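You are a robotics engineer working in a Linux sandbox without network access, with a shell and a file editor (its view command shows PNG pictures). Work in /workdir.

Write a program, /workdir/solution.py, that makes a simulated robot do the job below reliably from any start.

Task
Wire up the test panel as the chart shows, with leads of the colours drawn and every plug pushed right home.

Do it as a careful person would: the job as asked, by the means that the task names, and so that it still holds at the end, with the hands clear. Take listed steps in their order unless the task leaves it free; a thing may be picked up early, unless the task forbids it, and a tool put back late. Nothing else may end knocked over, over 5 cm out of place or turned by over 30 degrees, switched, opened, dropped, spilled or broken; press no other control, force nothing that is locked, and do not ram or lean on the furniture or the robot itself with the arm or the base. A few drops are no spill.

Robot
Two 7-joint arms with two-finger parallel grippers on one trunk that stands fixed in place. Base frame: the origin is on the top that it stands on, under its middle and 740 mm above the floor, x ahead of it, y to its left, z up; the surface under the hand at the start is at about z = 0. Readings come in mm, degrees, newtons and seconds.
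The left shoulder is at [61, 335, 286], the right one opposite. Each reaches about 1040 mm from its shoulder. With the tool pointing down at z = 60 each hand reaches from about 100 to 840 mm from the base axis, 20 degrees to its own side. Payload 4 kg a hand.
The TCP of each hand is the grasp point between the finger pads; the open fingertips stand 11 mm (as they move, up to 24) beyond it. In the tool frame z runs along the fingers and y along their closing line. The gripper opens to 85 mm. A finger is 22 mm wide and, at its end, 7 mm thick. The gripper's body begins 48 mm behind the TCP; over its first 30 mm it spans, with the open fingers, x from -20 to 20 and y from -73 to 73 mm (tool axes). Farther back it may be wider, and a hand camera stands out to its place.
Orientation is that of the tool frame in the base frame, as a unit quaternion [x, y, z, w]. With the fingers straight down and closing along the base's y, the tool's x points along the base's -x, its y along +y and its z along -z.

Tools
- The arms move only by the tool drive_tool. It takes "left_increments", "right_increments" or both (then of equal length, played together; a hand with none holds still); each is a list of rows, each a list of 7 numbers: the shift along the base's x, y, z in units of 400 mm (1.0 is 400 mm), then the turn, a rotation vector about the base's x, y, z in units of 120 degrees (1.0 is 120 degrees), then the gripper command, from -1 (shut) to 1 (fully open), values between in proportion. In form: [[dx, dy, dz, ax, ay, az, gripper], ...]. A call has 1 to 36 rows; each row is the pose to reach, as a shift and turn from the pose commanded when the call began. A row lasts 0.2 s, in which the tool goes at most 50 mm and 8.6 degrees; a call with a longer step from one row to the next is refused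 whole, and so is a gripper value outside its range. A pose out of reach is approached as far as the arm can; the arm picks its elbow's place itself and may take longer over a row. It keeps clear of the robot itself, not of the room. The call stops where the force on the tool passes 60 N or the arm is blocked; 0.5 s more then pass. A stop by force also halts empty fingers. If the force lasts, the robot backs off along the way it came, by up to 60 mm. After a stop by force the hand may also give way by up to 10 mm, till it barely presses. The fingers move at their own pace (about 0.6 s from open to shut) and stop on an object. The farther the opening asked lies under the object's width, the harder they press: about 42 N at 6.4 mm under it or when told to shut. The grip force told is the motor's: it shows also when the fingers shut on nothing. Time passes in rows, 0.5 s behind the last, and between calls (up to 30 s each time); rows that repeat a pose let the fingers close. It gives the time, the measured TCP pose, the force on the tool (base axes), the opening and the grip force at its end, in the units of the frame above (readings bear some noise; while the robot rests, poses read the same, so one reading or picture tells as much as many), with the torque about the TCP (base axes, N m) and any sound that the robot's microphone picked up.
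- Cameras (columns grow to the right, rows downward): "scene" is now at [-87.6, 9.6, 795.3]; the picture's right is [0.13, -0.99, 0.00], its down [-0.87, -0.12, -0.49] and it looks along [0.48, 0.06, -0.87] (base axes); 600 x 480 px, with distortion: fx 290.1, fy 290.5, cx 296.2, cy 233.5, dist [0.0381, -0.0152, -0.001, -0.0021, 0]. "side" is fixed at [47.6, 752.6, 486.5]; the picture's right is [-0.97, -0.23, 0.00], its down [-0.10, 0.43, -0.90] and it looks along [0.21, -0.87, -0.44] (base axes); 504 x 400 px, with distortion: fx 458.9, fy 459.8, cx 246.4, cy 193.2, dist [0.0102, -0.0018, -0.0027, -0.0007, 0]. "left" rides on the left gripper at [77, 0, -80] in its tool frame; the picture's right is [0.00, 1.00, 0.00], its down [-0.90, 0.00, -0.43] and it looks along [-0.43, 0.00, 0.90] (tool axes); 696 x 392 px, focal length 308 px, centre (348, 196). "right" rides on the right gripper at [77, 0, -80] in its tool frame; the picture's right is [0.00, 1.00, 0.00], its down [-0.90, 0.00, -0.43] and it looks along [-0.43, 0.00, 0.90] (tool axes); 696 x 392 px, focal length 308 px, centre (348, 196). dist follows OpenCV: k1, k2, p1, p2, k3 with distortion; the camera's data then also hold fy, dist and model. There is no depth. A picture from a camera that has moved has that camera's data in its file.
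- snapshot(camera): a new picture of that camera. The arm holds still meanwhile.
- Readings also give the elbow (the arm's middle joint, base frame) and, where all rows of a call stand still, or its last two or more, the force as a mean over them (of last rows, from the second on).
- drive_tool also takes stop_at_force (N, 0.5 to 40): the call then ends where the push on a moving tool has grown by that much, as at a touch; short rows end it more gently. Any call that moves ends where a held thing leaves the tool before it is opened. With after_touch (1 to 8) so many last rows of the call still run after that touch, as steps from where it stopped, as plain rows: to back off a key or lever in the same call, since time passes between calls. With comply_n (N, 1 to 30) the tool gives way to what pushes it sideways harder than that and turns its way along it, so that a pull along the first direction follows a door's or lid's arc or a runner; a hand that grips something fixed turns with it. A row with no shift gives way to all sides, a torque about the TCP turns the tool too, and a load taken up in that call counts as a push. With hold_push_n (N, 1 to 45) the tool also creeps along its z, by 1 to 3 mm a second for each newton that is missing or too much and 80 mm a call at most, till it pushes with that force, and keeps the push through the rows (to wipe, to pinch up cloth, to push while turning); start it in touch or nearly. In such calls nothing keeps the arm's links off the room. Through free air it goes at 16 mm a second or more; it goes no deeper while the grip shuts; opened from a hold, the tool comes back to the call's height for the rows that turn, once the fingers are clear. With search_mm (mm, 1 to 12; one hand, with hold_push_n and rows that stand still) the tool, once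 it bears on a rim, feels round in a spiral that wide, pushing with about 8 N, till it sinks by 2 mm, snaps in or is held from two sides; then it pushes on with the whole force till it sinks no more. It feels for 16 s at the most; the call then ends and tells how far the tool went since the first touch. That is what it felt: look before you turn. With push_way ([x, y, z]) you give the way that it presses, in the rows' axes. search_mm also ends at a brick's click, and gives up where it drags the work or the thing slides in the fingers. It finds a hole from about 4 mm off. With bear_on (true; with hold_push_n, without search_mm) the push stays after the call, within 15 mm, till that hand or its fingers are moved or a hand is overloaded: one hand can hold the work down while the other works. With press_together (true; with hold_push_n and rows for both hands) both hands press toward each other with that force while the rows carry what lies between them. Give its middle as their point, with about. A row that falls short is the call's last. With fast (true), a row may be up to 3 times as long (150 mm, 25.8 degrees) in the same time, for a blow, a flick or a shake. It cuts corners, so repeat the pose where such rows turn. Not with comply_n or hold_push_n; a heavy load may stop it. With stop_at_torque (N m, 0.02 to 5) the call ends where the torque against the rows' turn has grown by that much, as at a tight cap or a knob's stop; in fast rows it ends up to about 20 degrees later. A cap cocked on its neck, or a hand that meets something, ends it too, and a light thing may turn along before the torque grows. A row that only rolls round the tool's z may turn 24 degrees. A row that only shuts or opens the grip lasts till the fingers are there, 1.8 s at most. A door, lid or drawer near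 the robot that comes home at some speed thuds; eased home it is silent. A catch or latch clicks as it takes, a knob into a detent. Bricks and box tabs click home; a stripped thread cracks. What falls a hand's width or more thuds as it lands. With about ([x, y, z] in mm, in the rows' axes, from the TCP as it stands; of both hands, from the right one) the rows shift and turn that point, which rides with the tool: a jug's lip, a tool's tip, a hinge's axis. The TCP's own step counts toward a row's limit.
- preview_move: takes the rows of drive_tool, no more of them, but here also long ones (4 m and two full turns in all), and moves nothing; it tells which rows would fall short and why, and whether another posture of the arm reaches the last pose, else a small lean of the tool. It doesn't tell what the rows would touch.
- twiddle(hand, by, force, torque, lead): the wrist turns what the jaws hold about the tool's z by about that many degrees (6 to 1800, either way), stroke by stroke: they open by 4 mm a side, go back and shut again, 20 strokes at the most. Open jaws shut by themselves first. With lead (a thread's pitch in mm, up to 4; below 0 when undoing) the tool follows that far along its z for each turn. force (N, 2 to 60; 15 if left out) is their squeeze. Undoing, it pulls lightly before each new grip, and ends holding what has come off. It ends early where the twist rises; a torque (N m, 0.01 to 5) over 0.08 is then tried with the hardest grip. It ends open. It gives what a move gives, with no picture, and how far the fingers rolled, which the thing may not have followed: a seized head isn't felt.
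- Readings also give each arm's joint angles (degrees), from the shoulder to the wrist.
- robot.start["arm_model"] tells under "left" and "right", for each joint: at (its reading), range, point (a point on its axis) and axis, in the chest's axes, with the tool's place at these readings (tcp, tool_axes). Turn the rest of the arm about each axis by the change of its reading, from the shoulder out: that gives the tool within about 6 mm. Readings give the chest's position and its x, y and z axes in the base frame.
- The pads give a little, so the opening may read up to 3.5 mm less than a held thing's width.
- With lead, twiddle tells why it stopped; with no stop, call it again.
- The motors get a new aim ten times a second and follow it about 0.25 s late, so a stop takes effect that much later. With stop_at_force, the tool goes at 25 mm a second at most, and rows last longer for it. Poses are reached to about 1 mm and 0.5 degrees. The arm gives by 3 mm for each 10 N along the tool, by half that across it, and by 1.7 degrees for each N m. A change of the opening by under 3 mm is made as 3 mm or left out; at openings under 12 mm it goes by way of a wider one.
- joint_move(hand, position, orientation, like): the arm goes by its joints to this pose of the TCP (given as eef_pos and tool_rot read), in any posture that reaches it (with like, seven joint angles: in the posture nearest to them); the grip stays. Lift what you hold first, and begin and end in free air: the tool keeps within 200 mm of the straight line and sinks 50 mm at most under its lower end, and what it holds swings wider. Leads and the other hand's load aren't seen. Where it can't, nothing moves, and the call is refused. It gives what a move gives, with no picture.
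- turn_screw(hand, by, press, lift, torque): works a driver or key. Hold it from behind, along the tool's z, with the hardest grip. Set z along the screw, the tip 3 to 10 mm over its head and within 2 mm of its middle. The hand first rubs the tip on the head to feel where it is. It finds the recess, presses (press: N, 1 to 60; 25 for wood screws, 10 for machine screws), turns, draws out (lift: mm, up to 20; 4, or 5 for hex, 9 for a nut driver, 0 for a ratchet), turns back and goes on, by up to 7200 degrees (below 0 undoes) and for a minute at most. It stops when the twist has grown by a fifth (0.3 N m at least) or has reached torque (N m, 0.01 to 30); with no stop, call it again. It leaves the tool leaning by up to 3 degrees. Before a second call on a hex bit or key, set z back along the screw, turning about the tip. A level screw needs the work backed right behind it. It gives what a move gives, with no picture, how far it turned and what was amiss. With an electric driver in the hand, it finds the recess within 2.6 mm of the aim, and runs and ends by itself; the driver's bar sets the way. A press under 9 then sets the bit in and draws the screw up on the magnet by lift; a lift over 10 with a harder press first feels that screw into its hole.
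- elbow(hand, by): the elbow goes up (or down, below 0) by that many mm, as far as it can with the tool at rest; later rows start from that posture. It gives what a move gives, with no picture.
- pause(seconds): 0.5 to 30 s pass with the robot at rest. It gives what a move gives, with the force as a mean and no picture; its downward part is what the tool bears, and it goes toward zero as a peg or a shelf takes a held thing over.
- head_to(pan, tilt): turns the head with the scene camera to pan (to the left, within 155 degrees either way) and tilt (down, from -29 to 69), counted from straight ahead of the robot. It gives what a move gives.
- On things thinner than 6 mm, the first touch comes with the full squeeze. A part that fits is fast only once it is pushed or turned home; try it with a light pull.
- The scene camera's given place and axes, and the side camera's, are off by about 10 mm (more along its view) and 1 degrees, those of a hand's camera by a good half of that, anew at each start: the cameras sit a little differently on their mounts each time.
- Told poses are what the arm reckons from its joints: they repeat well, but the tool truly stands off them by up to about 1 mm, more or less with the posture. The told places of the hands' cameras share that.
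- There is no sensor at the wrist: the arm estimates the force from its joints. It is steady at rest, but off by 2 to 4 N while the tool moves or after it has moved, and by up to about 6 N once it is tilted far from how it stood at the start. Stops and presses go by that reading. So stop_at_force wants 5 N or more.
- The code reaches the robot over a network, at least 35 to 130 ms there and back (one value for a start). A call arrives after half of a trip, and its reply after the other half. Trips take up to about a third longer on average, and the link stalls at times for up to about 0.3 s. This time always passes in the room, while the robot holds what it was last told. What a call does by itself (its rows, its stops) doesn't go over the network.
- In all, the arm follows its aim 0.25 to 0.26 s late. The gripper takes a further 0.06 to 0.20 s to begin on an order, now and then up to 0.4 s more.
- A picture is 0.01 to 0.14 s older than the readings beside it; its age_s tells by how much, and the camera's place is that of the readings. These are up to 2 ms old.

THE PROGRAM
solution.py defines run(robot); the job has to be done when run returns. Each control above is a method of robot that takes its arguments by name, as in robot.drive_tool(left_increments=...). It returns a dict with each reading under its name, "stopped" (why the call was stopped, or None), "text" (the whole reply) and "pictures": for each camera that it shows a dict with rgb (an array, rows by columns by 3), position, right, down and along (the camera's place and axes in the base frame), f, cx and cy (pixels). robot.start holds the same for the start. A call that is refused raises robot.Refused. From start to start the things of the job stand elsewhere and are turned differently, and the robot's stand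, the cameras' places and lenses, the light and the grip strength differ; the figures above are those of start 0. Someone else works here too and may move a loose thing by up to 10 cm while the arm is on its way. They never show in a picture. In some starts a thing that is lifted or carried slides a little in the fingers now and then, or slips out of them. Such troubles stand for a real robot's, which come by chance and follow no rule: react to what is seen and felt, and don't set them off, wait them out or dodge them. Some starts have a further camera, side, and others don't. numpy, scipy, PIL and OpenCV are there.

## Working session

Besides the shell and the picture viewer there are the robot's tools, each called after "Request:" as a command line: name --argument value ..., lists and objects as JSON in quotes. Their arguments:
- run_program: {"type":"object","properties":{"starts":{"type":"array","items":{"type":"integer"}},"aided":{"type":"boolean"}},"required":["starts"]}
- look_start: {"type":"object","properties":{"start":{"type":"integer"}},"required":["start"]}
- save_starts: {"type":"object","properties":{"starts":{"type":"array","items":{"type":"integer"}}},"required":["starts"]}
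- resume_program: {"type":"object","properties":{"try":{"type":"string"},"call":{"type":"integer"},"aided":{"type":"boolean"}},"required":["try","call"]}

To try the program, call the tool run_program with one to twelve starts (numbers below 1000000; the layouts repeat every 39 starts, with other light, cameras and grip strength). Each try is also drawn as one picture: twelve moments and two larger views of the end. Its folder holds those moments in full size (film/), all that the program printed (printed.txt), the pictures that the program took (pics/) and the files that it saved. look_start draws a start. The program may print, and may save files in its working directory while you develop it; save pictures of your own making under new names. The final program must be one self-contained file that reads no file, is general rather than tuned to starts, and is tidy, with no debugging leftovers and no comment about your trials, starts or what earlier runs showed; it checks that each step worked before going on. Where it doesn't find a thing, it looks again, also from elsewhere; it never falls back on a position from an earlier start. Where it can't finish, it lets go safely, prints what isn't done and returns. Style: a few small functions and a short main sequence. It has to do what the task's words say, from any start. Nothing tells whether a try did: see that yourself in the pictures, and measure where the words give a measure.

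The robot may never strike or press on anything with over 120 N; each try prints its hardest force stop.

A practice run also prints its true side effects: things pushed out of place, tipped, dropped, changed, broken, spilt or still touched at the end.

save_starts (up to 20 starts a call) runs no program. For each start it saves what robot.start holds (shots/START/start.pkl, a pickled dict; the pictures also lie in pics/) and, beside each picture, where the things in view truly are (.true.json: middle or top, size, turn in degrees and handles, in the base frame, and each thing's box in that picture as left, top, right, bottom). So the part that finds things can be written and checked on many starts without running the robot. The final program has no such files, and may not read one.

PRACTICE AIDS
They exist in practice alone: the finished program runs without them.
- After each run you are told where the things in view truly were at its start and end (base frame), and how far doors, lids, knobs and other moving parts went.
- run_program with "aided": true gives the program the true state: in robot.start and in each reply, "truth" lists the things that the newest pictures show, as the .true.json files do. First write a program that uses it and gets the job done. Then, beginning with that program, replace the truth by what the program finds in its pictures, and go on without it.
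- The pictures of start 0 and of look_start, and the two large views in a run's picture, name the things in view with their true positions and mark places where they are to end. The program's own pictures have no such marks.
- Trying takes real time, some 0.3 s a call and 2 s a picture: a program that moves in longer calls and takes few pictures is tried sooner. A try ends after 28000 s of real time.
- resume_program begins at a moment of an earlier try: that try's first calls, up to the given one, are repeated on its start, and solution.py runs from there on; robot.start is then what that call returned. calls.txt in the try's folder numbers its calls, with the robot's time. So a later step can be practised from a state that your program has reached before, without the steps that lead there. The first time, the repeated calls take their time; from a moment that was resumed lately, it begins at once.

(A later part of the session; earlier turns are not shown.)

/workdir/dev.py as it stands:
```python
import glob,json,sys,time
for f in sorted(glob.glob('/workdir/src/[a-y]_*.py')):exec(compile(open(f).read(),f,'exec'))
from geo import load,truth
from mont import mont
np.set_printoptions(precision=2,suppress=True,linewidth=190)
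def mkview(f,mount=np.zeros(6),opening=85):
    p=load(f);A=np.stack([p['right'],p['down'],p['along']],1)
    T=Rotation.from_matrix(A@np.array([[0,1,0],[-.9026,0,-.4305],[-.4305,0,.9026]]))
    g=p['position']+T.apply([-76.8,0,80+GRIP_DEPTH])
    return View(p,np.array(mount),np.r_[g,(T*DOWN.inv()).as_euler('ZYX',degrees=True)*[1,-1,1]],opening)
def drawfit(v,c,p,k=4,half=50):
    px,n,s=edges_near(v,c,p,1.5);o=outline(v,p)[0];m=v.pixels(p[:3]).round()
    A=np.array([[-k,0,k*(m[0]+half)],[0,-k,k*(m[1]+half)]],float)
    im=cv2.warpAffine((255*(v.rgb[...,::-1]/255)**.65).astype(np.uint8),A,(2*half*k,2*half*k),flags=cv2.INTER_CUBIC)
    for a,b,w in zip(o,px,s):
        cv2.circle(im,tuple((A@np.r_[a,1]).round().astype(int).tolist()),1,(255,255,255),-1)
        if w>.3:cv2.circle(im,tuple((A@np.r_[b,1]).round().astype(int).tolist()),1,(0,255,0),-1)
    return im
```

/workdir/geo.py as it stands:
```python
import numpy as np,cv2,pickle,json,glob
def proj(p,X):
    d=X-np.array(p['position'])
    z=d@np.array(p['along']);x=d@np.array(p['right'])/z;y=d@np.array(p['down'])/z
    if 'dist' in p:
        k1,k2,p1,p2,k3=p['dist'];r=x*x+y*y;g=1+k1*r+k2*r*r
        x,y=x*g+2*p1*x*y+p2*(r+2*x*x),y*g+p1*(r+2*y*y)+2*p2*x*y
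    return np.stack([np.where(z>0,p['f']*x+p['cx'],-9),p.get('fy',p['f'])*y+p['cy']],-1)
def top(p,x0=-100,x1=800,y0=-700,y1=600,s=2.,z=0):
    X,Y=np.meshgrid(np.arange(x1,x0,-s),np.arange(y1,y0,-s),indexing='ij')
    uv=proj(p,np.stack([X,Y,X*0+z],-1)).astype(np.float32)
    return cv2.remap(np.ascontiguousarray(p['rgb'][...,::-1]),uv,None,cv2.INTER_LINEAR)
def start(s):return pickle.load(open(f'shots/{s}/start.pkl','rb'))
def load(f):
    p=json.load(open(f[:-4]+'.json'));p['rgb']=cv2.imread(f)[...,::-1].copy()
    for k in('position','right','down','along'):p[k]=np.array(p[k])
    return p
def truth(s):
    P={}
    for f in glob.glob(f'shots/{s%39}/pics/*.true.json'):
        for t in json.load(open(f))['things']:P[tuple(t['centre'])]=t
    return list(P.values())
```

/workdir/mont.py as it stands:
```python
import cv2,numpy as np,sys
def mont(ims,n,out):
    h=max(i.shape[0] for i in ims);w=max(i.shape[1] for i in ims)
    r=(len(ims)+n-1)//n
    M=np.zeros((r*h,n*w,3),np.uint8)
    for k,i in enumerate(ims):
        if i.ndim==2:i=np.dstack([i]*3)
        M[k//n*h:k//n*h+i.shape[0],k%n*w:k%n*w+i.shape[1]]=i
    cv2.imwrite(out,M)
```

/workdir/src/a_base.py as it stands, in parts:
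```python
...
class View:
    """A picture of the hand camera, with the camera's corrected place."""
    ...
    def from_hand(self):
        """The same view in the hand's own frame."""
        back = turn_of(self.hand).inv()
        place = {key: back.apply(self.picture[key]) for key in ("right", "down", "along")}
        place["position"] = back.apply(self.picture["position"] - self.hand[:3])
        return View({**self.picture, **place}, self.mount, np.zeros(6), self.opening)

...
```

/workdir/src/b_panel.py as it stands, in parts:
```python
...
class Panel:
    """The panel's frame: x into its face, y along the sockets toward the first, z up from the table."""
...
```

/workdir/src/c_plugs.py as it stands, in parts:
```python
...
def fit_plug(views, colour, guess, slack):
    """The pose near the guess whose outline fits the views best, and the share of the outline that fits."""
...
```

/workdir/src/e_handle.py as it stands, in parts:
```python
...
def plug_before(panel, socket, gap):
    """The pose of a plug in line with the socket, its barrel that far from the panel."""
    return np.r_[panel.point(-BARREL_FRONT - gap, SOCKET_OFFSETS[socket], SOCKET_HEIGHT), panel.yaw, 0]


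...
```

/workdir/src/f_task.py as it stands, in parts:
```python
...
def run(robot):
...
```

View /workdir/runs/009_start0/film.png

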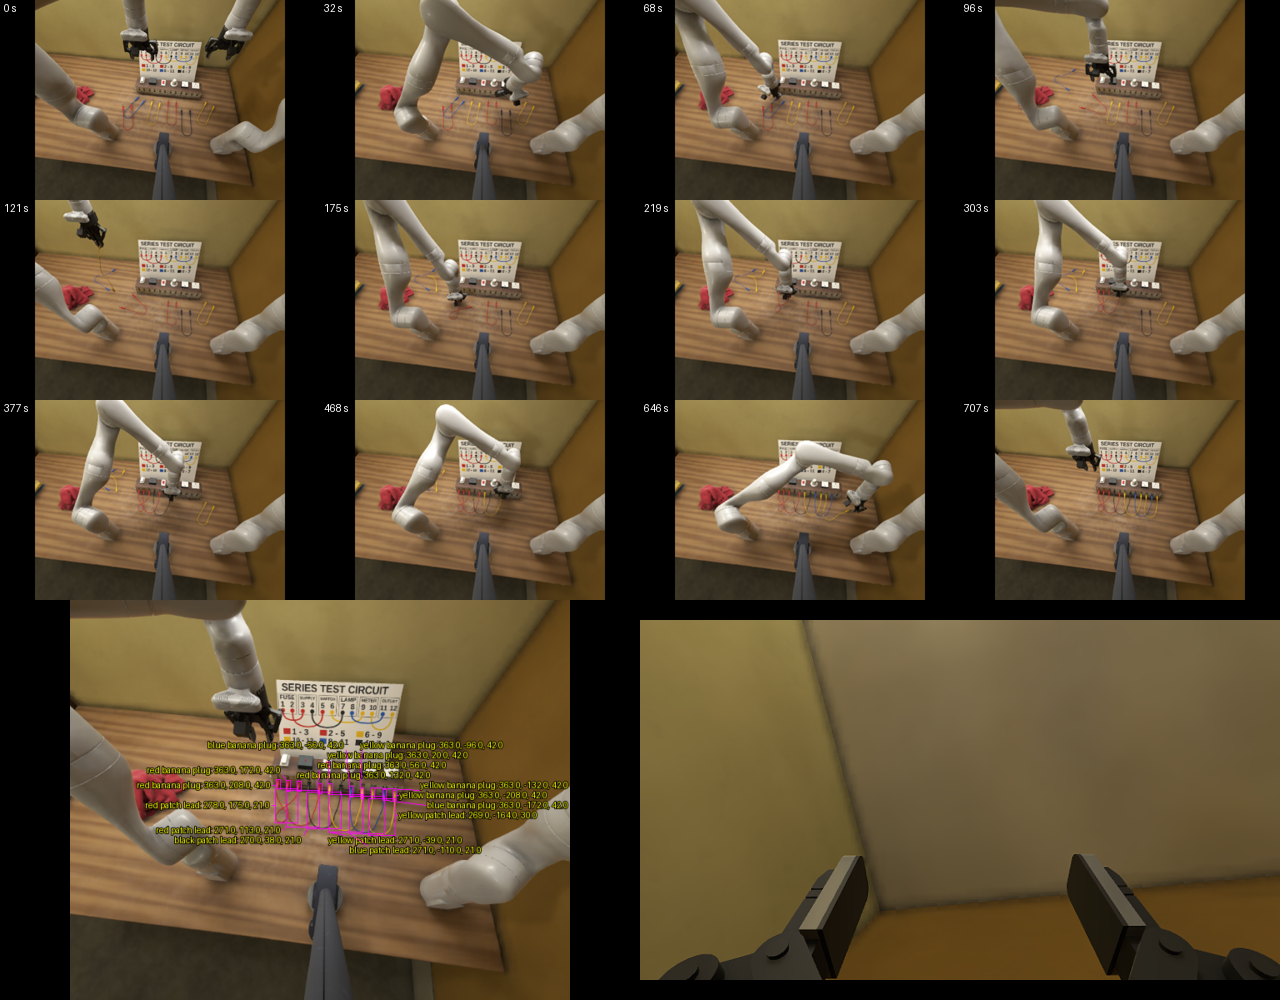

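```bash
cd /workdir && rm -f v/m.png; cat >> dev.py <<'E'
def rv(run,n):
    d=glob.glob(f'/workdir/runs/{run.replace("_","_start") if "start" not in run else run}')[0]
    k,h,o,m=[j for j in map(json.loads,open(d+'/views.txt')) if j[0]==n][0]
    return View(load(f'{d}/pics/{n:03d}_left.png'),np.array(m),np.array(h),o)
def rpanel(run):
    import re
    l=[l for l in open(f'/workdir/runs/{run.replace("_","_start") if "start" not in run else run}/log.txt') if '=adjust' in l][-1]
    return Panel(*map(float,re.findall(r'P\[(.*?)\]',l)[-1].split()))
E
sed -n '/^238 /,/^256 /p' runs/009_start0/moves.txt | cut -c1-150; grep -c . runs/009_start0/moves.txt; grep -E "STOP|!!" runs/009_start0/log.txt | cut -c1-100; grep -vE "q( -?[0-9]+){7}( heard: snap)?$" runs/009_start0/moves.txt | cut -c1-260| head -20; grep -E "^(25[0-9]|11[01]|13[78]) .*fit_plug" runs/009_start0/log.txt
cat > t9.py <<'E'
exec(open('dev.py').read())
P=rpanel('009_0');ims=[]
for n,c,s in[(111,'red',0),(256,'black',6)]:
    v=rv('009_0',n);p,q=fit_plug([v],c,plug_before(P,s,0),(4,1,.3,1,.5));print(p,q);ims.append(drawfit(v,c,p,3,60))
for n,c,g in[(236,'black',[5,0,-.7,0,0]),(239,'black',[5,0,-.7,0,0]),(95,'red',[6.8,0,-1.5,0,-4]),(98,'red',[6.8,0,-1.5,0,-4]),(123,'red',[5.8,0,-1.4,0,1]),(126,'red',[5.8,0,-1.4,0,1])]:
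    v=rv('009_0',n).from_hand();p,q=fit_plug([v],c,np.array(g,float),(3,1,2,.5,6));print(p,q);ims.append(drawfit(v,c,p,3,70)[:,120:-120])
mont(ims[2:],6,'v/m2.png');a=np.hstack(ims[:2]);b=cv2.imread('v/m2.png');cv2.imwrite('v/m.png',np.hstack([np.pad(a,((0,60),(0,0),(0,0))),b]))
E
python t9.py
```

```text
238 374s [328.6 -20.2 42.3 0.3 -0.9 -0.1] F [0.5 0.2 -0.7] w 11.60 q 20 50 -52 104 -131 -52 -95
240 376s [336.2 -20.0 43.7 -0.2 -0.9 -0.1] F [1.5 -2.1 -1.0] w 11.60 q 19 50 -52 104 -131 -53 -94
241 377s [335.8 -20.2 42.3 0.3 -1.0 0.3] F [0.6 -0.9 -0.5] w 11.60 q 20 50 -52 103 -132 -53 -94
242 379s [343.6 -19.7 43.4 0.2 -1.5 0.5] F [-0.6 1.2 0.0] w 11.60 q 19 51 -52 102 -132 -54 -92 stopped in row 7 (left hand): the force on the tool cha
243 380s [328.0 -19.6 42.2 0.2 -0.5 -0.2] F [1.8 -0.2 -1.2] w 11.60 q 20 49 -52 105 -131 -51 -96
245 381s [336.2 -20.2 44.3 0.2 -0.5 -0.2] F [0.4 -0.7 -0.8] w 11.60 q 19 50 -52 104 -131 -52 -94
246 384s [347.8 -19.6 43.8 0.2 -0.9 0.0] F [-2.7 1.1 -0.7] w 11.60 q 19 51 -52 102 -132 -53 -92
247 384s [351.5 -19.6 43.7 0.2 -1.0 0.0] F [-2.2 0.8 -2.4] w 11.60 q 18 51 -52 102 -132 -54 -91
248 386s [352.9 -19.7 43.9 0.1 -1.1 0.0] F [-5.3 0.2 -1.8] w 11.60 q 18 51 -52 101 -132 -54 -91
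249 387s [353.7 -19.5 43.9 0.0 -1.3 0.0] F [-10.0 1.1 -0.7] w 11.60 q 18 51 -52 101 -132 -54 -90
250 388s [356.6 -19.5 43.7 0.0 -1.4 0.1] F [-11.2 1.5 -1.1] w 11.60 q 18 51 -52 100 -132 -54 -90 heard: snap
251 389s [358.2 -19.5 43.8 -0.1 -1.4 0.2] F [-14.1 3.1 -0.7] w 11.60 q 18 51 -52 100 -132 -54 -90
252 390s [358.1 -19.6 43.6 0.2 -1.0 0.0] F [-2.3 1.2 -3.1] w 11.60 q 18 51 -52 101 -132 -54 -90
253 391s [359.1 -20.2 44.5 0.2 -0.9 0.0] F [0.6 0.1 -1.9] w 24.10 q 18 51 -52 100 -132 -54 -90
254 392s [359.0 -19.7 90.0 0.2 -0.9 -0.1] F [1.6 -0.9 -1.3] w 24.10 q 16 47 -55 98 -137 -59 -87
255 394s [332.3 -20.2 65.6 -0.3 -0.0 0.1] F [0.5 0.8 -1.1] w 36.00 q 19 48 -54 103 -133 -54 -93
257 395s [333.9 -20.1 70.0 -0.3 -0.0 0.0] F [-0.1 -0.5 -2.1] w 36.00 q 19 47 -54 103 -134 -55 -93
258 397s [275.1 -68.6 270.1 -0.1 -14.7 -0.3] F [0.0 -0.6 -0.6] w 85.30 q 20 42 -67 75 -156 -89 -82
260 400s [275.2 -68.5 269.9 -0.1 -14.7 -0.3] F [0.0 -0.5 -0.6] w 85.30 q 20 42 -67 75 -156 -89 -82
261 402s [336.5 -277.6 69.5 -23.9 0.1 -0.1] F [-0.6 -0.2 -1.0] w 50.50 q 50 69 -53 45 -131 -81 -62
263 404s [336.3 -277.6 69.7 -23.9 0.1 -0.1] F [-0.6 -0.2 -0.9] w 50.50 q 50 69 -53 45 -131 -81 -62
264 405s [331.1 -275.2 27.0 -26.3 3.9 -0.3] F [-0.4 -0.8 -0.9] w 24.40 q 49 69 -51 56 -127 -72 -66
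266 407s [331.5 -274.6 7.4 -26.3 3.9 -0.3] F [0.8 -0.3 -1.0] w 24.40 q 49 71 -51 56 -126 -70 -67
267 409s [331.6 -275.5 7.8 -26.3 4.4 -0.0] F [0.2 -0.9 -1.5] w 11.60 q 49 71 -50 56 -126 -70 -67
269 416s [314.4 -99.8 350.1 50.0 0.1 -0.0] F [0.7 -0.9 -1.6] w 11.60 q 35 34 -52 60 -154 -97 -128
270 421s [327.8 20.1 149.8 25.2 -0.0 0.0] F [0.1 -1.1 -1.7] w 11.60 q 10 36 -59 104 -144 -61 -108
271 422s [327.8 20.1 149.9 25.2 -0.0 0.0] F [0.1 -1.2 -1.7] w 11.60 q 10 36 -59 104 -144 -61 -108
272 424s [327.8 19.9 43.3 0.0 3.8 0.0] F [0.4 0.0 0.3] w 11.60 q 17 46 -53 114 -124 -48 -103
274 426s [334.8 21.2 43.8 0.0 3.7 0.0] F [0.5 -1.3 -0.4] w 11.60 q 16 46 -53 113 -124 -48 -102
275 428s [347.0 20.5 44.2 -0.1 3.6 -0.1] F [-2.1 -1.1 -1.1] w 11.60 q 15 47 -53 112 -124 -49 -99
276 429s [350.4 20.7 44.1 -0.1 3.6 -0.1] F [-2.4 -1.8 -0.8] w 11.60 q 15 47 -53 111 -124 -49 -99
277 430s [352.3 20.7 44.1 0.1 3.6 -0.0] F [-5.9 -0.8 0.6] w 11.60 q 15 47 -53 111 -125 -49 -98
278 431s [354.8 20.6 44.1 0.1 3.6 -0.0] F [-8.3 -0.8 0.1] w 11.60 q 15 47 -53 110 -125 -50 -98
279 432s [357.5 20.7 44.1 0.2 3.6 0.1] F [-9.6 -0.1 0.7] w 11.60 q 14 48 -52 110 -125 -50 -98 heard: snap
280 433s [357.5 20.8 44.1 -0.0 3.3 0.2] F [-15.4 0.2 1.8] w 11.60 q 14 48 -53 110 -125 -50 -97
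281 434s [357.6 20.6 43.9 0.3 3.8 -0.0] F [-3.2 -1.0 -0.2] w 11.60 q 15 47 -52 110 -125 -49 -98
282 435s [358.3 20.7 43.7 0.3 3.8 -0.0] F [-1.0 -0.4 -1.5] w 24.10 q 15 47 -52 110 -125 -49 -98
283 436s [358.5 21.4 90.6 0.3 3.9 -0.1] F [0.1 -0.8 -1.8] w 24.10 q 11 44 -58 108 -130 -55 -93
284 438s [332.8 20.4 65.9 0.3 0.1 -0.0] F [0.0 0.1 0.1] w 36.00 q 13 46 -57 110 -131 -53 -94
286 439s [332.5 20.5 70.5 0.3 0.1 -0.0] F [0.1 0.7 -1.6] w 36.50 q 12 46 -57 109 -131 -53 -94
287 441s [274.8 -99.9 230.3 0.1 -15.1 -0.1] F [0.6 -1.2 -1.4] w 85.30 q 24 48 -67 74 -152 -86 -85
289 444s [274.9 -99.8 230.2 0.1 -15.1 -0.1] F [0.6 -1.2 -1.4] w 85.30 q 24 48 -67 74 -152 -86 -85
290 447s [279.0 -145.4 70.6 -53.9 -0.1 -0.2] F [-0.4 -0.6 -0.6] w 50.50 q 33 60 -65 86 -123 -71 -53
292 448s [279.0 -145.5 70.6 -53.9 -0.1 -0.2] F [-0.4 -0.6 -0.7] w 50.50 q 33 60 -65 86 -123 -71 -53
293 450s [276.1 -141.8 26.8 -57.0 0.1 0.1] F [0.1 -1.0 -0.5] w 24.40 q 33 64 -64 89 -119 -67 -53
295 452s [276.2 -142.4 7.2 -57.0 0.1 0.1] F [-0.5 -0.1 0.3] w 24.40 q 34 66 -62 90 -117 -65 -54
296 453s [276.2 -142.4 7.1 -57.0 0.1 0.1] F [-0.5 -0.1 0.3] w 11.30 q 34 66 -62 90 -117 -65 -54
298 455s [276.2 -142.3 70.5 -57.0 0.1 0.1] F [0.1 -0.8 -2.3] w 11.30 q 33 60 -66 87 -123 -70 -51
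299 458s [326.5 -95.8 42.7 0.2 -0.5 -0.1] F [1.0 -1.4 -0.1] w 11.60 q 28 56 -55 92 -129 -60 -98
301 460s [335.3 -95.6 43.9 0.1 -1.0 0.3] F [0.7 -0.8 -2.6] w 11.60 q 27 57 -55 90 -130 -61 -96
302 462s [345.6 -95.3 44.1 0.0 -1.3 0.3] F [-5.3 0.5 -0.3] w 11.60 q 26 57 -55 89 -130 -62 -94
303 463s [349.6 -95.4 44.1 -0.2 -1.1 -0.0] F [-4.2 -0.8 -0.2] w 11.30 q 26 57 -55 89 -130 -62 -93
304 464s [350.4 -95.2 44.1 -0.2 -1.4 0.1] F [-8.1 1.0 1.2] w 11.30 q 26 58 -55 88 -130 -62 -93
305 465s [351.5 -95.3 44.2 -0.3 -1.6 0.1] F [-11.6 1.4 2.1] w 11.30 q 26 58 -55 88 -130 -62 -92
306 466s [351.8 -95.1 44.3 -0.3 -1.8 0.2] F [-14.8 2.2 2.4] w 11.30 q 26 58 -55 88 -131 -62 -92
307 467s [352.3 -95.2 44.3 -0.5 -2.1 0.3] F [-19.7 3.5 3.8] w 11.30 q 26 58 -55 87 -131 -63 -91
308 468s [352.7 -95.4 44.3 -0.6 -2.3 0.4] F [-23.8 4.3 4.0] w 11.60 q 26 58 -55 87 -131 -63 -91
309 469s [357.3 -95.4 44.1 -0.5 -2.3 0.3] F [-22.4 4.3 4.1] w 11.60 q 26 58 -55 86 -131 -63 -90 heard: snap
310 470s [357.3 -95.3 44.1 -0.7 -2.6 0.4] F [-27.8 4.8 4.9] w 11.60 q 25 58 -55 86 -131 -64 -90
311 471s [357.3 -95.5 43.3 -0.2 -1.3 -0.1] F [-1.6 -1.8 -3.1] w 11.30 q 26 58 -54 88 -130 -62 -92
312 473s [358.3 -95.0 44.2 -0.2 -1.3 -0.1] F [-0.5 -0.9 -0.6] w 24.40 q 26 58 -54 88 -130 -62 -92
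313 474s [359.1 -95.0 91.1 -0.1 -1.1 -0.1] F [0.3 -0.6 -2.0] w 24.10 q 24 54 -58 85 -133 -67 -90
314 475s [333.2 -95.4 66.3 -0.2 -0.2 -0.0] F [1.1 -0.6 -0.8] w 36.00 q 27 54 -56 90 -131 -62 -95
316 477s [333.5 -95.4 70.4 -0.2 -0.2 -0.0] F [1.3 0.8 -0.6] w 36.50 q 27 54 -56 90 -132 -63 -95
317 479s [275.5 -143.5 270.7 0.0 -15.2 0.1] F [0.1 -0.4 -2.9] w 85.30 q 32 50 -66 59 -151 -96 -85
319 482s [275.6 -143.4 270.6 0.0 -15.2 0.1] F [0.1 -0.3 -2.9] w 85.30 q 32 50 -66 59 -151 -96 -85
320 487s [465.4 416.0 300.4 0.0 -15.2 0.0] F [0.3 -2.5 -1.9] w 85.30 q -44 46 -79 70 -141 -110 -26
322 489s [465.5 415.9 300.4 0.0 -15.2 0.0] F [0.3 -2.5 -1.9] w 85.30 q -44 46 -79 70 -141 -110 -26
323 492s [564.2 464.5 70.4 -35.7 -0.2 0.2] F [0.9 -0.4 -0.1] w 50.50 q -50 68 -78 86 -113 -80 3
325 493s [564.2 464.5 70.6 -35.7 -0.2 0.2] F [0.9 -0.5 0.0] w 50.50 q -50 68 -78 86 -113 -80 3
326 495s [560.5 467.0 27.7 -33.8 -0.2 0.3] F [0.2 -0.3 -0.6] w 24.40 q -50 72 -75 89 -109 -77 -1
328 496s [560.4 467.2 7.4 -33.8 -0.2 0.3] F [0.0 -0.7 -0.7] w 24.40 q -50 73 -74 90 -108 -75 -1
329 498s [560.4 467.2 7.4 -33.8 -0.2 0.3] F [0.0 -0.7 -0.7] w 11.30 q -50 73 -74 90 -108 -75 -1
331 506s [348.1 130.2 350.3 26.2 -0.3 -0.3] F [-0.7 0.3 -1.4] w 11.30 q -23 16 -74 88 -165 -87 -78
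332 510s [314.8 -174.8 350.6 49.5 -0.3 0.1] F [0.9 0.6 -1.4] w 11.30 q 48 44 -50 40 -147 -106 -128
333 515s [327.1 -55.6 150.9 25.1 -0.1 -0.1] F [1.6 -2.4 -1.2] w 11.30 q 21 42 -58 93 -142 -67 -113
334 516s [327.1 -55.6 150.9 25.1 -0.1 -0.1] F [1.6 -2.4 -1.1] w 11.30 q 21 42 -58 93 -142 -67 -113
335 518s [326.8 -55.3 43.6 -0.0 2.7 0.1] F [-0.4 0.3 0.6] w 11.30 q 25 52 -54 101 -125 -56 -103
337 520s [334.9 -54.8 42.8 -0.0 2.7 0.1] F [0.8 -1.5 -1.3] w 11.30 q 24 53 -54 100 -125 -56 -101
338 522s [346.1 -55.4 43.2 -0.1 2.5 0.1] F [-3.7 -2.0 -0.7] w 11.30 q 23 53 -54 99 -126 -57 -99
339 523s [350.1 -55.5 43.0 -0.1 2.5 0.1] F [-4.4 -0.1 -1.9] w 11.30 q 23 53 -54 98 -126 -57 -99
340 524s [351.4 -55.6 43.0 -0.2 2.4 0.1] F [-5.9 -0.7 -0.9] w 11.30 q 23 54 -54 98 -126 -57 -98
341 525s [352.5 -55.6 43.1 -0.1 2.2 0.3] F [-8.5 1.3 2.1] w 11.30 q 23 54 -54 98 -126 -58 -98
342 526s [353.3 -55.6 43.2 -0.4 2.1 0.4] F [-13.3 2.0 3.0] w 11.30 q 23 54 -54 97 -126 -58 -97
343 527s [357.5 -55.3 43.1 -0.4 2.1 0.4] F [-13.7 1.4 2.1] w 11.30 q 22 54 -54 97 -126 -58 -97 heard: snap
344 528s [357.5 -55.3 43.2 -0.5 1.9 0.4] F [-20.4 3.5 3.4] w 11.30 q 22 54 -54 97 -126 -58 -96
345 529s [357.5 -55.4 42.9 -0.1 2.5 0.1] F [-4.5 -0.5 -1.2] w 11.30 q 22 54 -54 97 -126 -57 -97
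346 531s [358.9 -55.4 43.0 -0.1 3.0 0.1] F [0.2 1.1 -2.0] w 24.10 q 23 54 -54 98 -126 -57 -98
347 532s [358.6 -55.0 90.8 -0.1 2.7 -0.1] F [1.3 -0.6 -1.2] w 24.10 q 20 50 -58 95 -130 -63 -94
348 534s [333.0 -55.5 65.6 0.0 0.1 -0.1] F [0.3 -2.2 -0.4] w 36.00 q 22 52 -57 98 -130 -60 -97
350 535s [333.4 -56.4 70.2 0.0 0.1 -0.2] F [0.1 -0.3 -2.4] w 36.00 q 22 52 -58 97 -130 -60 -96
351 537s [274.9 -175.4 230.0 -0.0 -15.2 -0.1] F [-0.1 -1.1 -1.0] w 85.30 q 36 55 -65 57 -147 -92 -86
353 540s [274.9 -175.4 230.0 -0.0 -15.2 -0.1] F [-0.1 -1.1 -0.9] w 85.30 q 36 55 -65 57 -147 -92 -86
354 544s [275.4 -187.3 69.9 -53.9 -0.4 -0.1] F [0.2 -0.4 -0.4] w 50.50 q 38 64 -65 77 -123 -75 -51
356 545s [275.5 -187.4 70.0 -53.9 -0.4 -0.1] F [0.2 -0.4 -0.4] w 50.50 q 38 64 -65 77 -123 -75 -51
357 547s [272.2 -181.7 26.9 -52.0 -0.3 -0.2] F [-0.9 -0.8 0.3] w 24.40 q 38 66 -62 80 -120 -70 -55
359 549s [272.1 -182.2 6.8 -52.0 -0.3 -0.2] F [-0.6 -0.7 -0.4] w 24.40 q 39 68 -61 81 -119 -68 -56
360 550s [272.1 -182.3 6.8 -52.0 -0.3 -0.2] F [-0.6 -0.8 -0.4] w 11.30 q 39 68 -61 81 -119 -68 -56
362 552s [271.9 -182.0 70.7 -52.0 -0.3 -0.2] F [0.9 -0.5 -2.5] w 11.30 q 38 63 -66 79 -123 -74 -54
363 555s [328.6 -171.4 42.5 -0.1 -0.7 -0.1] F [0.1 -1.1 0.4] w 11.30 q 36 62 -55 76 -129 -67 -95
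365 556s [335.8 -171.4 43.0 0.3 -0.7 -0.1] F [-0.1 -1.0 -1.4] w 11.30 q 36 62 -55 76 -129 -68 -95
366 558s [346.6 -171.5 43.4 0.5 -1.0 0.0] F [-1.5 -1.2 0.3] w 11.30 q 35 63 -55 74 -129 -69 -93
367 560s [350.2 -171.9 43.5 0.5 -1.0 0.0] F [-2.7 -0.7 -0.2] w 11.30 q 35 63 -55 73 -130 -69 -92
368 560s [351.9 -171.6 43.5 0.3 -1.3 0.0] F [-5.9 -0.4 0.4] w 11.30 q 35 63 -55 73 -130 -69 -92
369 562s [352.9 -171.6 43.6 0.3 -1.4 0.2] F [-10.3 2.5 1.2] w 11.30 q 35 64 -55 72 -130 -70 -91
370 563s [356.2 -171.8 43.9 0.2 -1.4 0.1] F [-9.8 3.3 4.5] w 11.30 q 35 64 -55 72 -130 -70 -91 heard: snap
371 564s [357.6 -171.5 43.7 0.2 -1.5 0.2] F [-10.0 2.6 1.8] w 11.30 q 35 64 -55 72 -130 -70 -90
372 565s [357.6 -171.6 43.5 0.5 -1.0 0.0] F [-2.1 -0.4 -0.1] w 11.30 q 35 63 -55 72 -130 -69 -91
373 566s [358.3 -171.5 43.3 0.5 -1.0 0.0] F [-0.8 0.4 -1.7] w 24.10 q 35 64 -55 72 -130 -69 -91
374 567s [358.3 -171.5 90.9 0.5 -1.0 -0.1] F [-0.1 -0.4 -1.2] w 24.10 q 34 60 -57 70 -132 -74 -89
375 569s [332.1 -172.1 66.4 0.5 -0.5 0.0] F [1.2 -0.2 -0.2] w 36.00 q 36 60 -55 75 -131 -70 -94
377 570s [333.2 -171.4 69.9 0.5 -0.5 0.0] F [0.3 -1.7 -2.2] w 36.00 q 36 60 -56 75 -131 -70 -94
378 572s [274.4 -199.6 270.5 0.4 -15.3 0.2] F [0.9 -0.7 -0.2] w 85.30 q 42 55 -64 44 -147 -102 -84
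380 575s [274.5 -199.5 270.3 0.4 -15.3 0.2] F [1.0 -0.7 -0.2] w 85.30 q 42 55 -64 44 -147 -102 -84
381 580s [464.8 415.1 300.7 0.4 -15.3 0.2] F [1.0 -0.6 0.5] w 85.30 q -44 46 -79 70 -141 -110 -26
383 583s [464.8 415.1 300.7 0.4 -15.3 0.0] F [1.0 -0.6 0.5] w 85.30 q -44 46 -79 70 -141 -110 -26
384 589s [369.4 387.4 75.7 -157.7 -0.5 -0.1] F [0.3 -0.8 0.1] w 50.50 q -56 81 -107 127 -107 -98 85
385 591s [367.4 386.9 70.5 -161.8 -0.4 -0.1] F [-0.5 -0.7 -1.1] w 50.50 q -57 80 -105 128 -106 -95 89
387 592s [367.4 386.7 70.4 -161.8 -0.3 0.1] F [-0.5 -0.7 -1.1] w 50.50 q -57 80 -105 128 -106 -95 89
388 593s [371.8 388.5 26.7 -161.4 -0.3 0.1] F [0.6 -1.0 0.7] w 24.40 q -57 85 -99 129 -99 -94 89
390 595s [372.5 388.7 6.6 -161.4 -0.3 0.1] F [-0.1 -0.4 -0.4] w 24.40 q -57 87 -96 130 -96 -93 88
391 596s [372.5 388.6 6.6 -161.4 -0.3 0.1] F [-0.1 -0.4 -0.3] w 11.30 q -57 87 -96 130 -96 -93 88
393 604s [384.1 388.3 347.7 -1.9 -0.3 -0.0] F [0.6 -0.2 -1.5] w 11.60 q -76 24 -94 92 -156 -90 -16
394 612s [313.8 -251.8 350.0 50.0 -3.4 -6.0] F [0.4 -1.2 -0.5] w 11.60 q 56 48 -45 28 -145 -103 -127
395 617s [327.1 -132.1 150.2 25.4 -0.1 0.0] F [0.6 -1.4 -0.7] w 11.30 q 33 48 -53 79 -141 -72 -114
396 618s [327.1 -132.1 150.2 25.4 -0.1 0.0] F [0.6 -1.4 -0.6] w 11.30 q 33 48 -53 79 -141 -72 -114
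397 620s [326.7 -131.6 42.8 0.2 -1.3 0.1] F [0.1 -0.1 -0.3] w 11.60 q 32 58 -53 84 -131 -63 -95
399 621s [336.6 -132.5 42.9 -0.3 -0.2 0.2] F [-0.3 -0.6 -0.4] w 11.30 q 32 58 -53 84 -131 -63 -94
400 622s [335.5 -132.1 43.9 0.2 -1.0 -0.2] F [1.0 -0.1 -1.8] w 11.30 q 32 58 -53 84 -131 -63 -94
401 624s [346.7 -131.6 43.0 0.2 -1.3 -0.1] F [-3.9 1.3 -2.1] w 11.30 q 30 60 -54 82 -131 -64 -93
402 626s [349.6 -131.5 42.8 0.2 -1.3 -0.1] F [-5.2 0.9 -1.3] w 11.30 q 30 60 -54 82 -131 -64 -92
403 627s [351.5 -131.6 43.0 0.1 -1.5 -0.1] F [-5.7 1.0 -0.9] w 11.30 q 30 60 -54 81 -131 -65 -92
404 628s [352.5 -131.4 43.0 0.0 -1.7 0.0] F [-8.8 0.7 -2.4] w 11.30 q 30 60 -54 81 -131 -65 -91
405 629s [353.9 -131.6 43.3 0.0 -1.8 0.1] F [-12.0 3.0 -0.3] w 11.30 q 30 60 -54 80 -131 -65 -91
406 630s [357.2 -131.7 43.2 0.0 -1.8 0.1] F [-12.3 4.5 2.5] w 11.30 q 30 60 -54 80 -131 -65 -91 heard: snap
407 631s [358.0 -131.6 43.4 -0.1 -1.8 0.2] F [-17.0 5.0 1.5] w 11.30 q 30 60 -54 80 -131 -66 -90
408 632s [358.0 -131.7 43.1 0.1 -1.1 -0.2] F [-2.6 -0.9 -2.5] w 11.30 q 30 60 -54 81 -131 -65 -91
409 633s [359.0 -131.4 44.1 0.1 -0.7 -0.2] F [1.5 -0.1 -1.9] w 24.10 q 30 60 -54 81 -130 -65 -92
410 634s [359.4 -132.0 90.7 0.1 -0.7 -0.2] F [0.3 -0.3 -1.3] w 24.10 q 30 56 -56 79 -134 -69 -89
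411 636s [332.9 -131.9 66.5 0.1 -0.3 -0.1] F [1.8 0.6 -1.3] w 36.00 q 32 56 -54 83 -132 -65 -94
413 637s [332.9 -131.9 70.7 0.1 -0.3 -0.1] F [1.7 0.7 -2.9] w 36.00 q 32 56 -54 83 -133 -65 -94
414 639s [275.0 -251.6 230.5 0.2 -15.1 -0.1] F [1.2 -1.5 -1.2] w 85.30 q 50 62 -60 32 -144 -102 -81
416 642s [275.0 -251.5 230.6 0.1 -15.1 -0.1] F [1.2 -1.5 -1.3] w 85.30 q 50 62 -60 32 -144 -102 -81
417 646s [277.5 -284.8 70.6 -59.7 -0.2 -0.4] F [0.2 0.0 -0.6] w 50.50 q 52 69 -60 51 -126 -82 -35
419 647s [277.6 -284.9 70.8 -59.7 -0.2 -0.4] F [0.2 0.0 -0.6] w 50.50 q 52 69 -60 51 -126 -82 -35
420 649s [275.0 -280.4 26.7 -62.1 -0.2 -0.4] F [0.4 -0.7 -1.3] w 24.40 q 51 72 -59 54 -124 -77 -35
422 650s [275.3 -279.5 6.9 -62.1 -0.2 -0.3] F [1.7 -0.5 0.1] w 24.40 q 51 74 -58 55 -123 -75 -35
423 652s [275.4 -280.1 7.4 -62.1 -0.2 -0.3] F [0.5 0.0 -0.5] w 11.60 q 51 74 -58 55 -123 -75 -35
425 654s [274.4 -280.5 70.5 -62.1 -0.2 -0.4] F [1.3 -0.9 -2.3] w 11.60 q 52 69 -60 52 -126 -81 -33
426 658s [327.6 -207.5 43.9 -0.1 -3.2 -0.3] F [1.4 -0.7 -0.2] w 11.60 q 40 64 -52 67 -134 -70 -89
428 659s [335.1 -207.4 44.1 0.3 -2.6 0.1] F [-1.5 -1.1 0.3] w 11.60 q 40 64 -52 65 -134 -71 -89
429 661s [346.7 -207.8 43.4 0.3 -3.0 0.1] F [-3.3 -1.9 -4.0] w 11.60 q 40 65 -52 64 -134 -72 -87
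430 662s [349.3 -207.4 43.7 0.2 -3.0 0.1] F [-3.7 -1.2 -3.4] w 11.60 q 40 65 -52 63 -134 -72 -87
431 663s [352.0 -207.5 43.4 0.2 -3.0 0.1] F [-3.8 -0.3 -2.3] w 11.60 q 40 66 -52 63 -134 -72 -86
432 664s [353.5 -207.6 43.7 0.2 -3.2 0.4] F [-8.4 1.9 -1.5] w 11.60 q 40 66 -52 62 -135 -73 -86
433 665s [356.0 -207.8 43.5 0.2 -3.3 0.4] F [-9.9 2.0 0.1] w 11.60 q 40 66 -52 62 -135 -73 -85
434 666s [358.2 -207.6 43.4 0.2 -3.3 0.4] F [-10.9 2.6 -0.1] w 11.60 q 40 66 -52 61 -135 -73 -85 heard: snap
435 667s [358.2 -207.6 43.5 0.0 -3.6 0.3] F [-15.7 3.3 0.9] w 11.60 q 40 66 -52 61 -135 -74 -85
436 668s [358.2 -207.7 43.2 0.2 -2.9 0.1] F [-3.8 -1.3 -1.7] w 11.60 q 40 66 -52 62 -134 -73 -86
437 670s [359.1 -207.7 44.3 0.2 -2.9 0.1] F [-0.7 -0.4 -0.6] w 24.10 q 40 66 -52 62 -134 -73 -85
438 671s [357.8 -207.4 89.9 0.3 -3.0 0.1] F [0.3 0.5 -1.5] w 24.10 q 40 62 -53 59 -136 -77 -84
439 672s [332.9 -207.8 66.3 0.3 -0.0 0.0] F [0.7 -1.3 -1.7] w 36.00 q 42 61 -51 67 -134 -71 -91
441 673s [332.7 -207.3 70.7 0.3 -0.0 0.0] F [0.0 0.1 -2.3] w 36.00 q 42 61 -51 66 -134 -72 -91
442 674s [332.8 -207.8 66.3 0.3 -0.1 0.0] F [-0.4 1.1 -0.8] w 36.00 q 42 62 -51 67 -134 -71 -91
444 675s [332.9 -207.8 70.6 0.3 -0.0 0.0] F [-0.2 -0.7 -1.5] w 36.00 q 42 61 -51 66 -134 -72 -91
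445 677s [333.5 -171.7 66.6 0.3 -0.1 0.0] F [0.4 -1.8 -0.7] w 36.00 q 37 58 -51 75 -134 -68 -92
447 678s [332.9 -171.1 70.1 0.3 -0.1 0.0] F [1.4 0.6 -1.3] w 36.00 q 37 58 -52 75 -134 -68 -92
448 680s [332.5 -131.9 66.3 0.3 -0.0 0.0] F [1.5 -0.2 -0.3] w 36.00 q 33 55 -52 84 -134 -64 -94
450 681s [332.7 -131.5 70.3 0.3 -0.1 0.0] F [0.5 -1.0 -2.3] w 36.00 q 32 55 -52 84 -134 -64 -93
451 682s [332.7 -95.6 66.0 0.3 -0.1 0.0] F [0.0 -1.6 -1.6] w 36.00 q 28 53 -53 91 -133 -61 -95
453 683s [332.7 -95.5 70.1 0.3 -0.0 0.0] F [0.3 0.3 -2.2] w 36.00 q 28 53 -53 90 -133 -61 -94
454 685s [332.6 -55.1 66.5 0.3 -0.1 0.0] F [0.6 -0.1 -1.3] w 36.00 q 23 50 -54 98 -133 -58 -95
456 686s [332.8 -56.1 70.5 0.3 -0.0 0.0] F [1.3 -1.4 -2.1] w 36.00 q 23 50 -54 97 -133 -58 -94
457 687s [332.7 -19.8 66.0 0.3 -0.1 0.0] F [0.9 0.6 -0.6] w 36.00 q 19 48 -54 104 -133 -55 -94
459 689s [332.9 -19.6 70.1 0.3 -0.0 0.0] F [0.0 -0.9 -1.9] w 36.00 q 19 47 -54 103 -133 -55 -94
460 690s [332.7 20.1 66.1 0.3 -0.1 0.0] F [-0.3 -1.1 -1.0] w 36.00 q 13 46 -56 109 -132 -52 -94
462 691s [332.5 20.7 69.9 0.3 -0.1 0.0] F [0.0 -0.7 -1.3] w 36.00 q 13 45 -56 109 -132 -53 -93
463 693s [332.8 56.2 65.6 0.3 -0.1 0.0] F [0.3 0.5 0.0] w 36.00 q 8 43 -56 114 -132 -50 -92
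465 694s [332.4 56.0 70.4 0.3 -0.0 0.0] F [2.0 0.1 -1.7] w 36.00 q 8 43 -57 114 -132 -50 -91
466 695s [332.8 96.6 65.7 0.3 -0.1 0.0] F [-0.2 -2.0 -0.8] w 36.00 q 2 42 -58 119 -131 -47 -90
468 696s [332.7 96.0 70.4 0.3 -0.0 0.0] F [1.2 0.3 -1.9] w 36.00 q 1 41 -58 119 -131 -48 -89
469 698s [333.0 132.4 66.0 0.3 -0.1 0.0] F [0.5 -1.0 -0.2] w 36.00 q -4 40 -58 123 -130 -45 -87
471 699s [332.6 132.0 70.0 0.3 -0.0 0.0] F [1.3 -0.8 -1.4] w 36.00 q -5 39 -59 123 -131 -46 -86
472 700s [332.2 172.5 66.3 0.3 -0.1 0.0] F [0.6 -1.4 -0.1] w 36.00 q -12 38 -60 127 -129 -44 -83
474 702s [332.3 171.6 70.1 0.3 -0.0 -0.1] F [0.8 0.0 -1.0] w 36.00 q -12 38 -60 127 -130 -44 -82
475 703s [332.3 208.1 65.9 0.5 -0.1 0.0] F [-0.7 0.0 -0.3] w 36.00 q -19 37 -60 130 -129 -42 -78
477 704s [332.4 208.1 66.0 0.5 -0.1 0.0] F [-0.8 0.0 -0.2] w 36.00 q -19 37 -60 130 -129 -42 -78
478 707s [332.6 208.0 300.4 0.3 0.3 0.1] F [0.5 -0.5 -0.5] w 36.00 q -51 22 -99 104 -157 -81 -53
371
242 379s   STOP stopped in row 7 (left hand): the force on the tool changed by as much as was asked;
242 379s [343.6 -19.7 43.4 0.2 -1.5 0.5] F [-0.6 1.2 0.0] w 11.60 q 19 51 -52 102 -132 -54 -92 stopped in row 7 (left hand): the force on the tool changed by as much as was asked; the commanded pose now lies on the row's line, as far along as the tool got
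111 196s   =fit_plug (v111) red [365.0 208.1 42.0 0.0 0.0] (4 1 0.30 1 0.50) -> ([364.8 208.1 42.0 -0.2 0.1] 0.93)
138 233s   =fit_plug (v138) red [365.0 132.1 42.0 0.0 0.0] (4 1 0.30 1 0.50) -> ([364.7 132.2 42.1 0.1 0.4] 0.91)
256 394s   =fit_plug (v256) black [365.1 -19.9 42.0 0.0 0.0] (4 1 0.30 1 0.50) -> ([365.8 -19.4 42.1 1.9 0.4] 0.89)Traceback (most recent call last):
  File "/workdir/t9.py", line 4, in <module>
    v=rv('009_0',n);p,q=fit_plug([v],c,plug_before(P,s,0),(4,1,.3,1,.5));print(p,q);ims.append(drawfit(v,c,p,3,60))
  File "<string>", line 22, in rv
  File "/workdir/geo.py", line 15, in load
    p=json.load(open(f[:-4]+'.json'));p['rgb']=cv2.imread(f)[...,::-1].copy()
                ~~~~^^^^^^^^^^^^^^^^
FileNotFoundError: [Errno 2] No such file or directory: '/workdir/runs/009_start0/pics/111_left.json'
```

View /workdir/v/m.png

```text
The path /workdir/v/m.png does not exist. Please provide a valid path.
```

```bash
cd /workdir && ls runs/009_start0/pics/*left.png | xargs -n1 basename | cut -c1-3 | tr '\n' ' '; echo; cut -d, -f1 runs/009_start0/views.txt | tr -d '[' | tr '\n' ' '; du -sh runs/009_start0; df -h . | tail -1
```

```text
000 007 011 014 018 022 025 029 032 036 040 044 048 051 064 068 072 075 079 092 096 099 112 115 119 122 137 140 144 147 150 154 167 170 173 177 180 186 200 203 206 210 213 216 229 232 236 239 242 248 260 264 267 270 273 276 282 294 298 301 304 307 313 325 328 332 335 338 341 357 360 363 366 370 373 379 393 396 399 402 406 409 421 424 428 432 435 438 445 459 462 466 469 472 475 488 491 494 497 501 504 507 510 513 516 519 522 525 
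5 8 11 14 17 20 23 26 29 32 35 38 41 50 53 56 59 62 72 75 78 89 92 95 98 111 114 117 120 123 126 138 141 144 147 150 155 168 171 174 177 180 183 195 198 201 204 207 212 224 227 230 233 236 239 244 256 259 262 265 268 273 285 288 291 294 297 300 315 318 321 324 327 330 336 349 352 355 358 361 364 376 379 382 386 389 392 398 412 415 418 421 424 427 440 443 446 449 452 455 458 461 464 467 470 473 476 43M	runs/009_start0
/dev/vda        252G  1.8G   80G   3% /
```

```bash
cd /workdir && python - <<'E'
s=open('dev.py').read()
s=s.replace("k,h,o,m=[j for j in map(json.loads,open(d+'/views.txt')) if j[0]==n][0]","i,(k,h,o,m)=[(i,j) for i,j in enumerate(map(json.loads,open(d+'/views.txt'))) if j[0]>=n][0]\n    fs=sorted((f for f in glob.glob(d+'/pics/*left.png') if '/000_' not in f),key=lambda f:int(f.split('/')[-1].split('_')[0]))").replace("load(f'{d}/pics/{n:03d}_left.png')","load(fs[i])")
open('dev.py','w').write(s)
E
python t9.py
```

```text
[364.75 208.15  42.05  -0.23   0.15] 0.950082412924028
[365.84 -19.38  42.06   1.94   0.42] 0.86568632916632
[ 5.24 -0.21 -1.1  -0.03  1.26] 0.5223889866034792
[ 4.49 -0.4  -0.43 -0.43  1.23] 0.5160381625898759
[ 6.6  -0.26 -1.01  0.55 -5.73] 0.4772727272727273
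[ 6.61 -0.22 -0.17  0.24 -6.18] 0.4647428012054777
[ 5.68 -0.28 -1.21 -0.08  1.01] 0.4772727272727273
[ 4.71 -0.08 -0.14  0.01 -1.52] 0.48889793283447164
```

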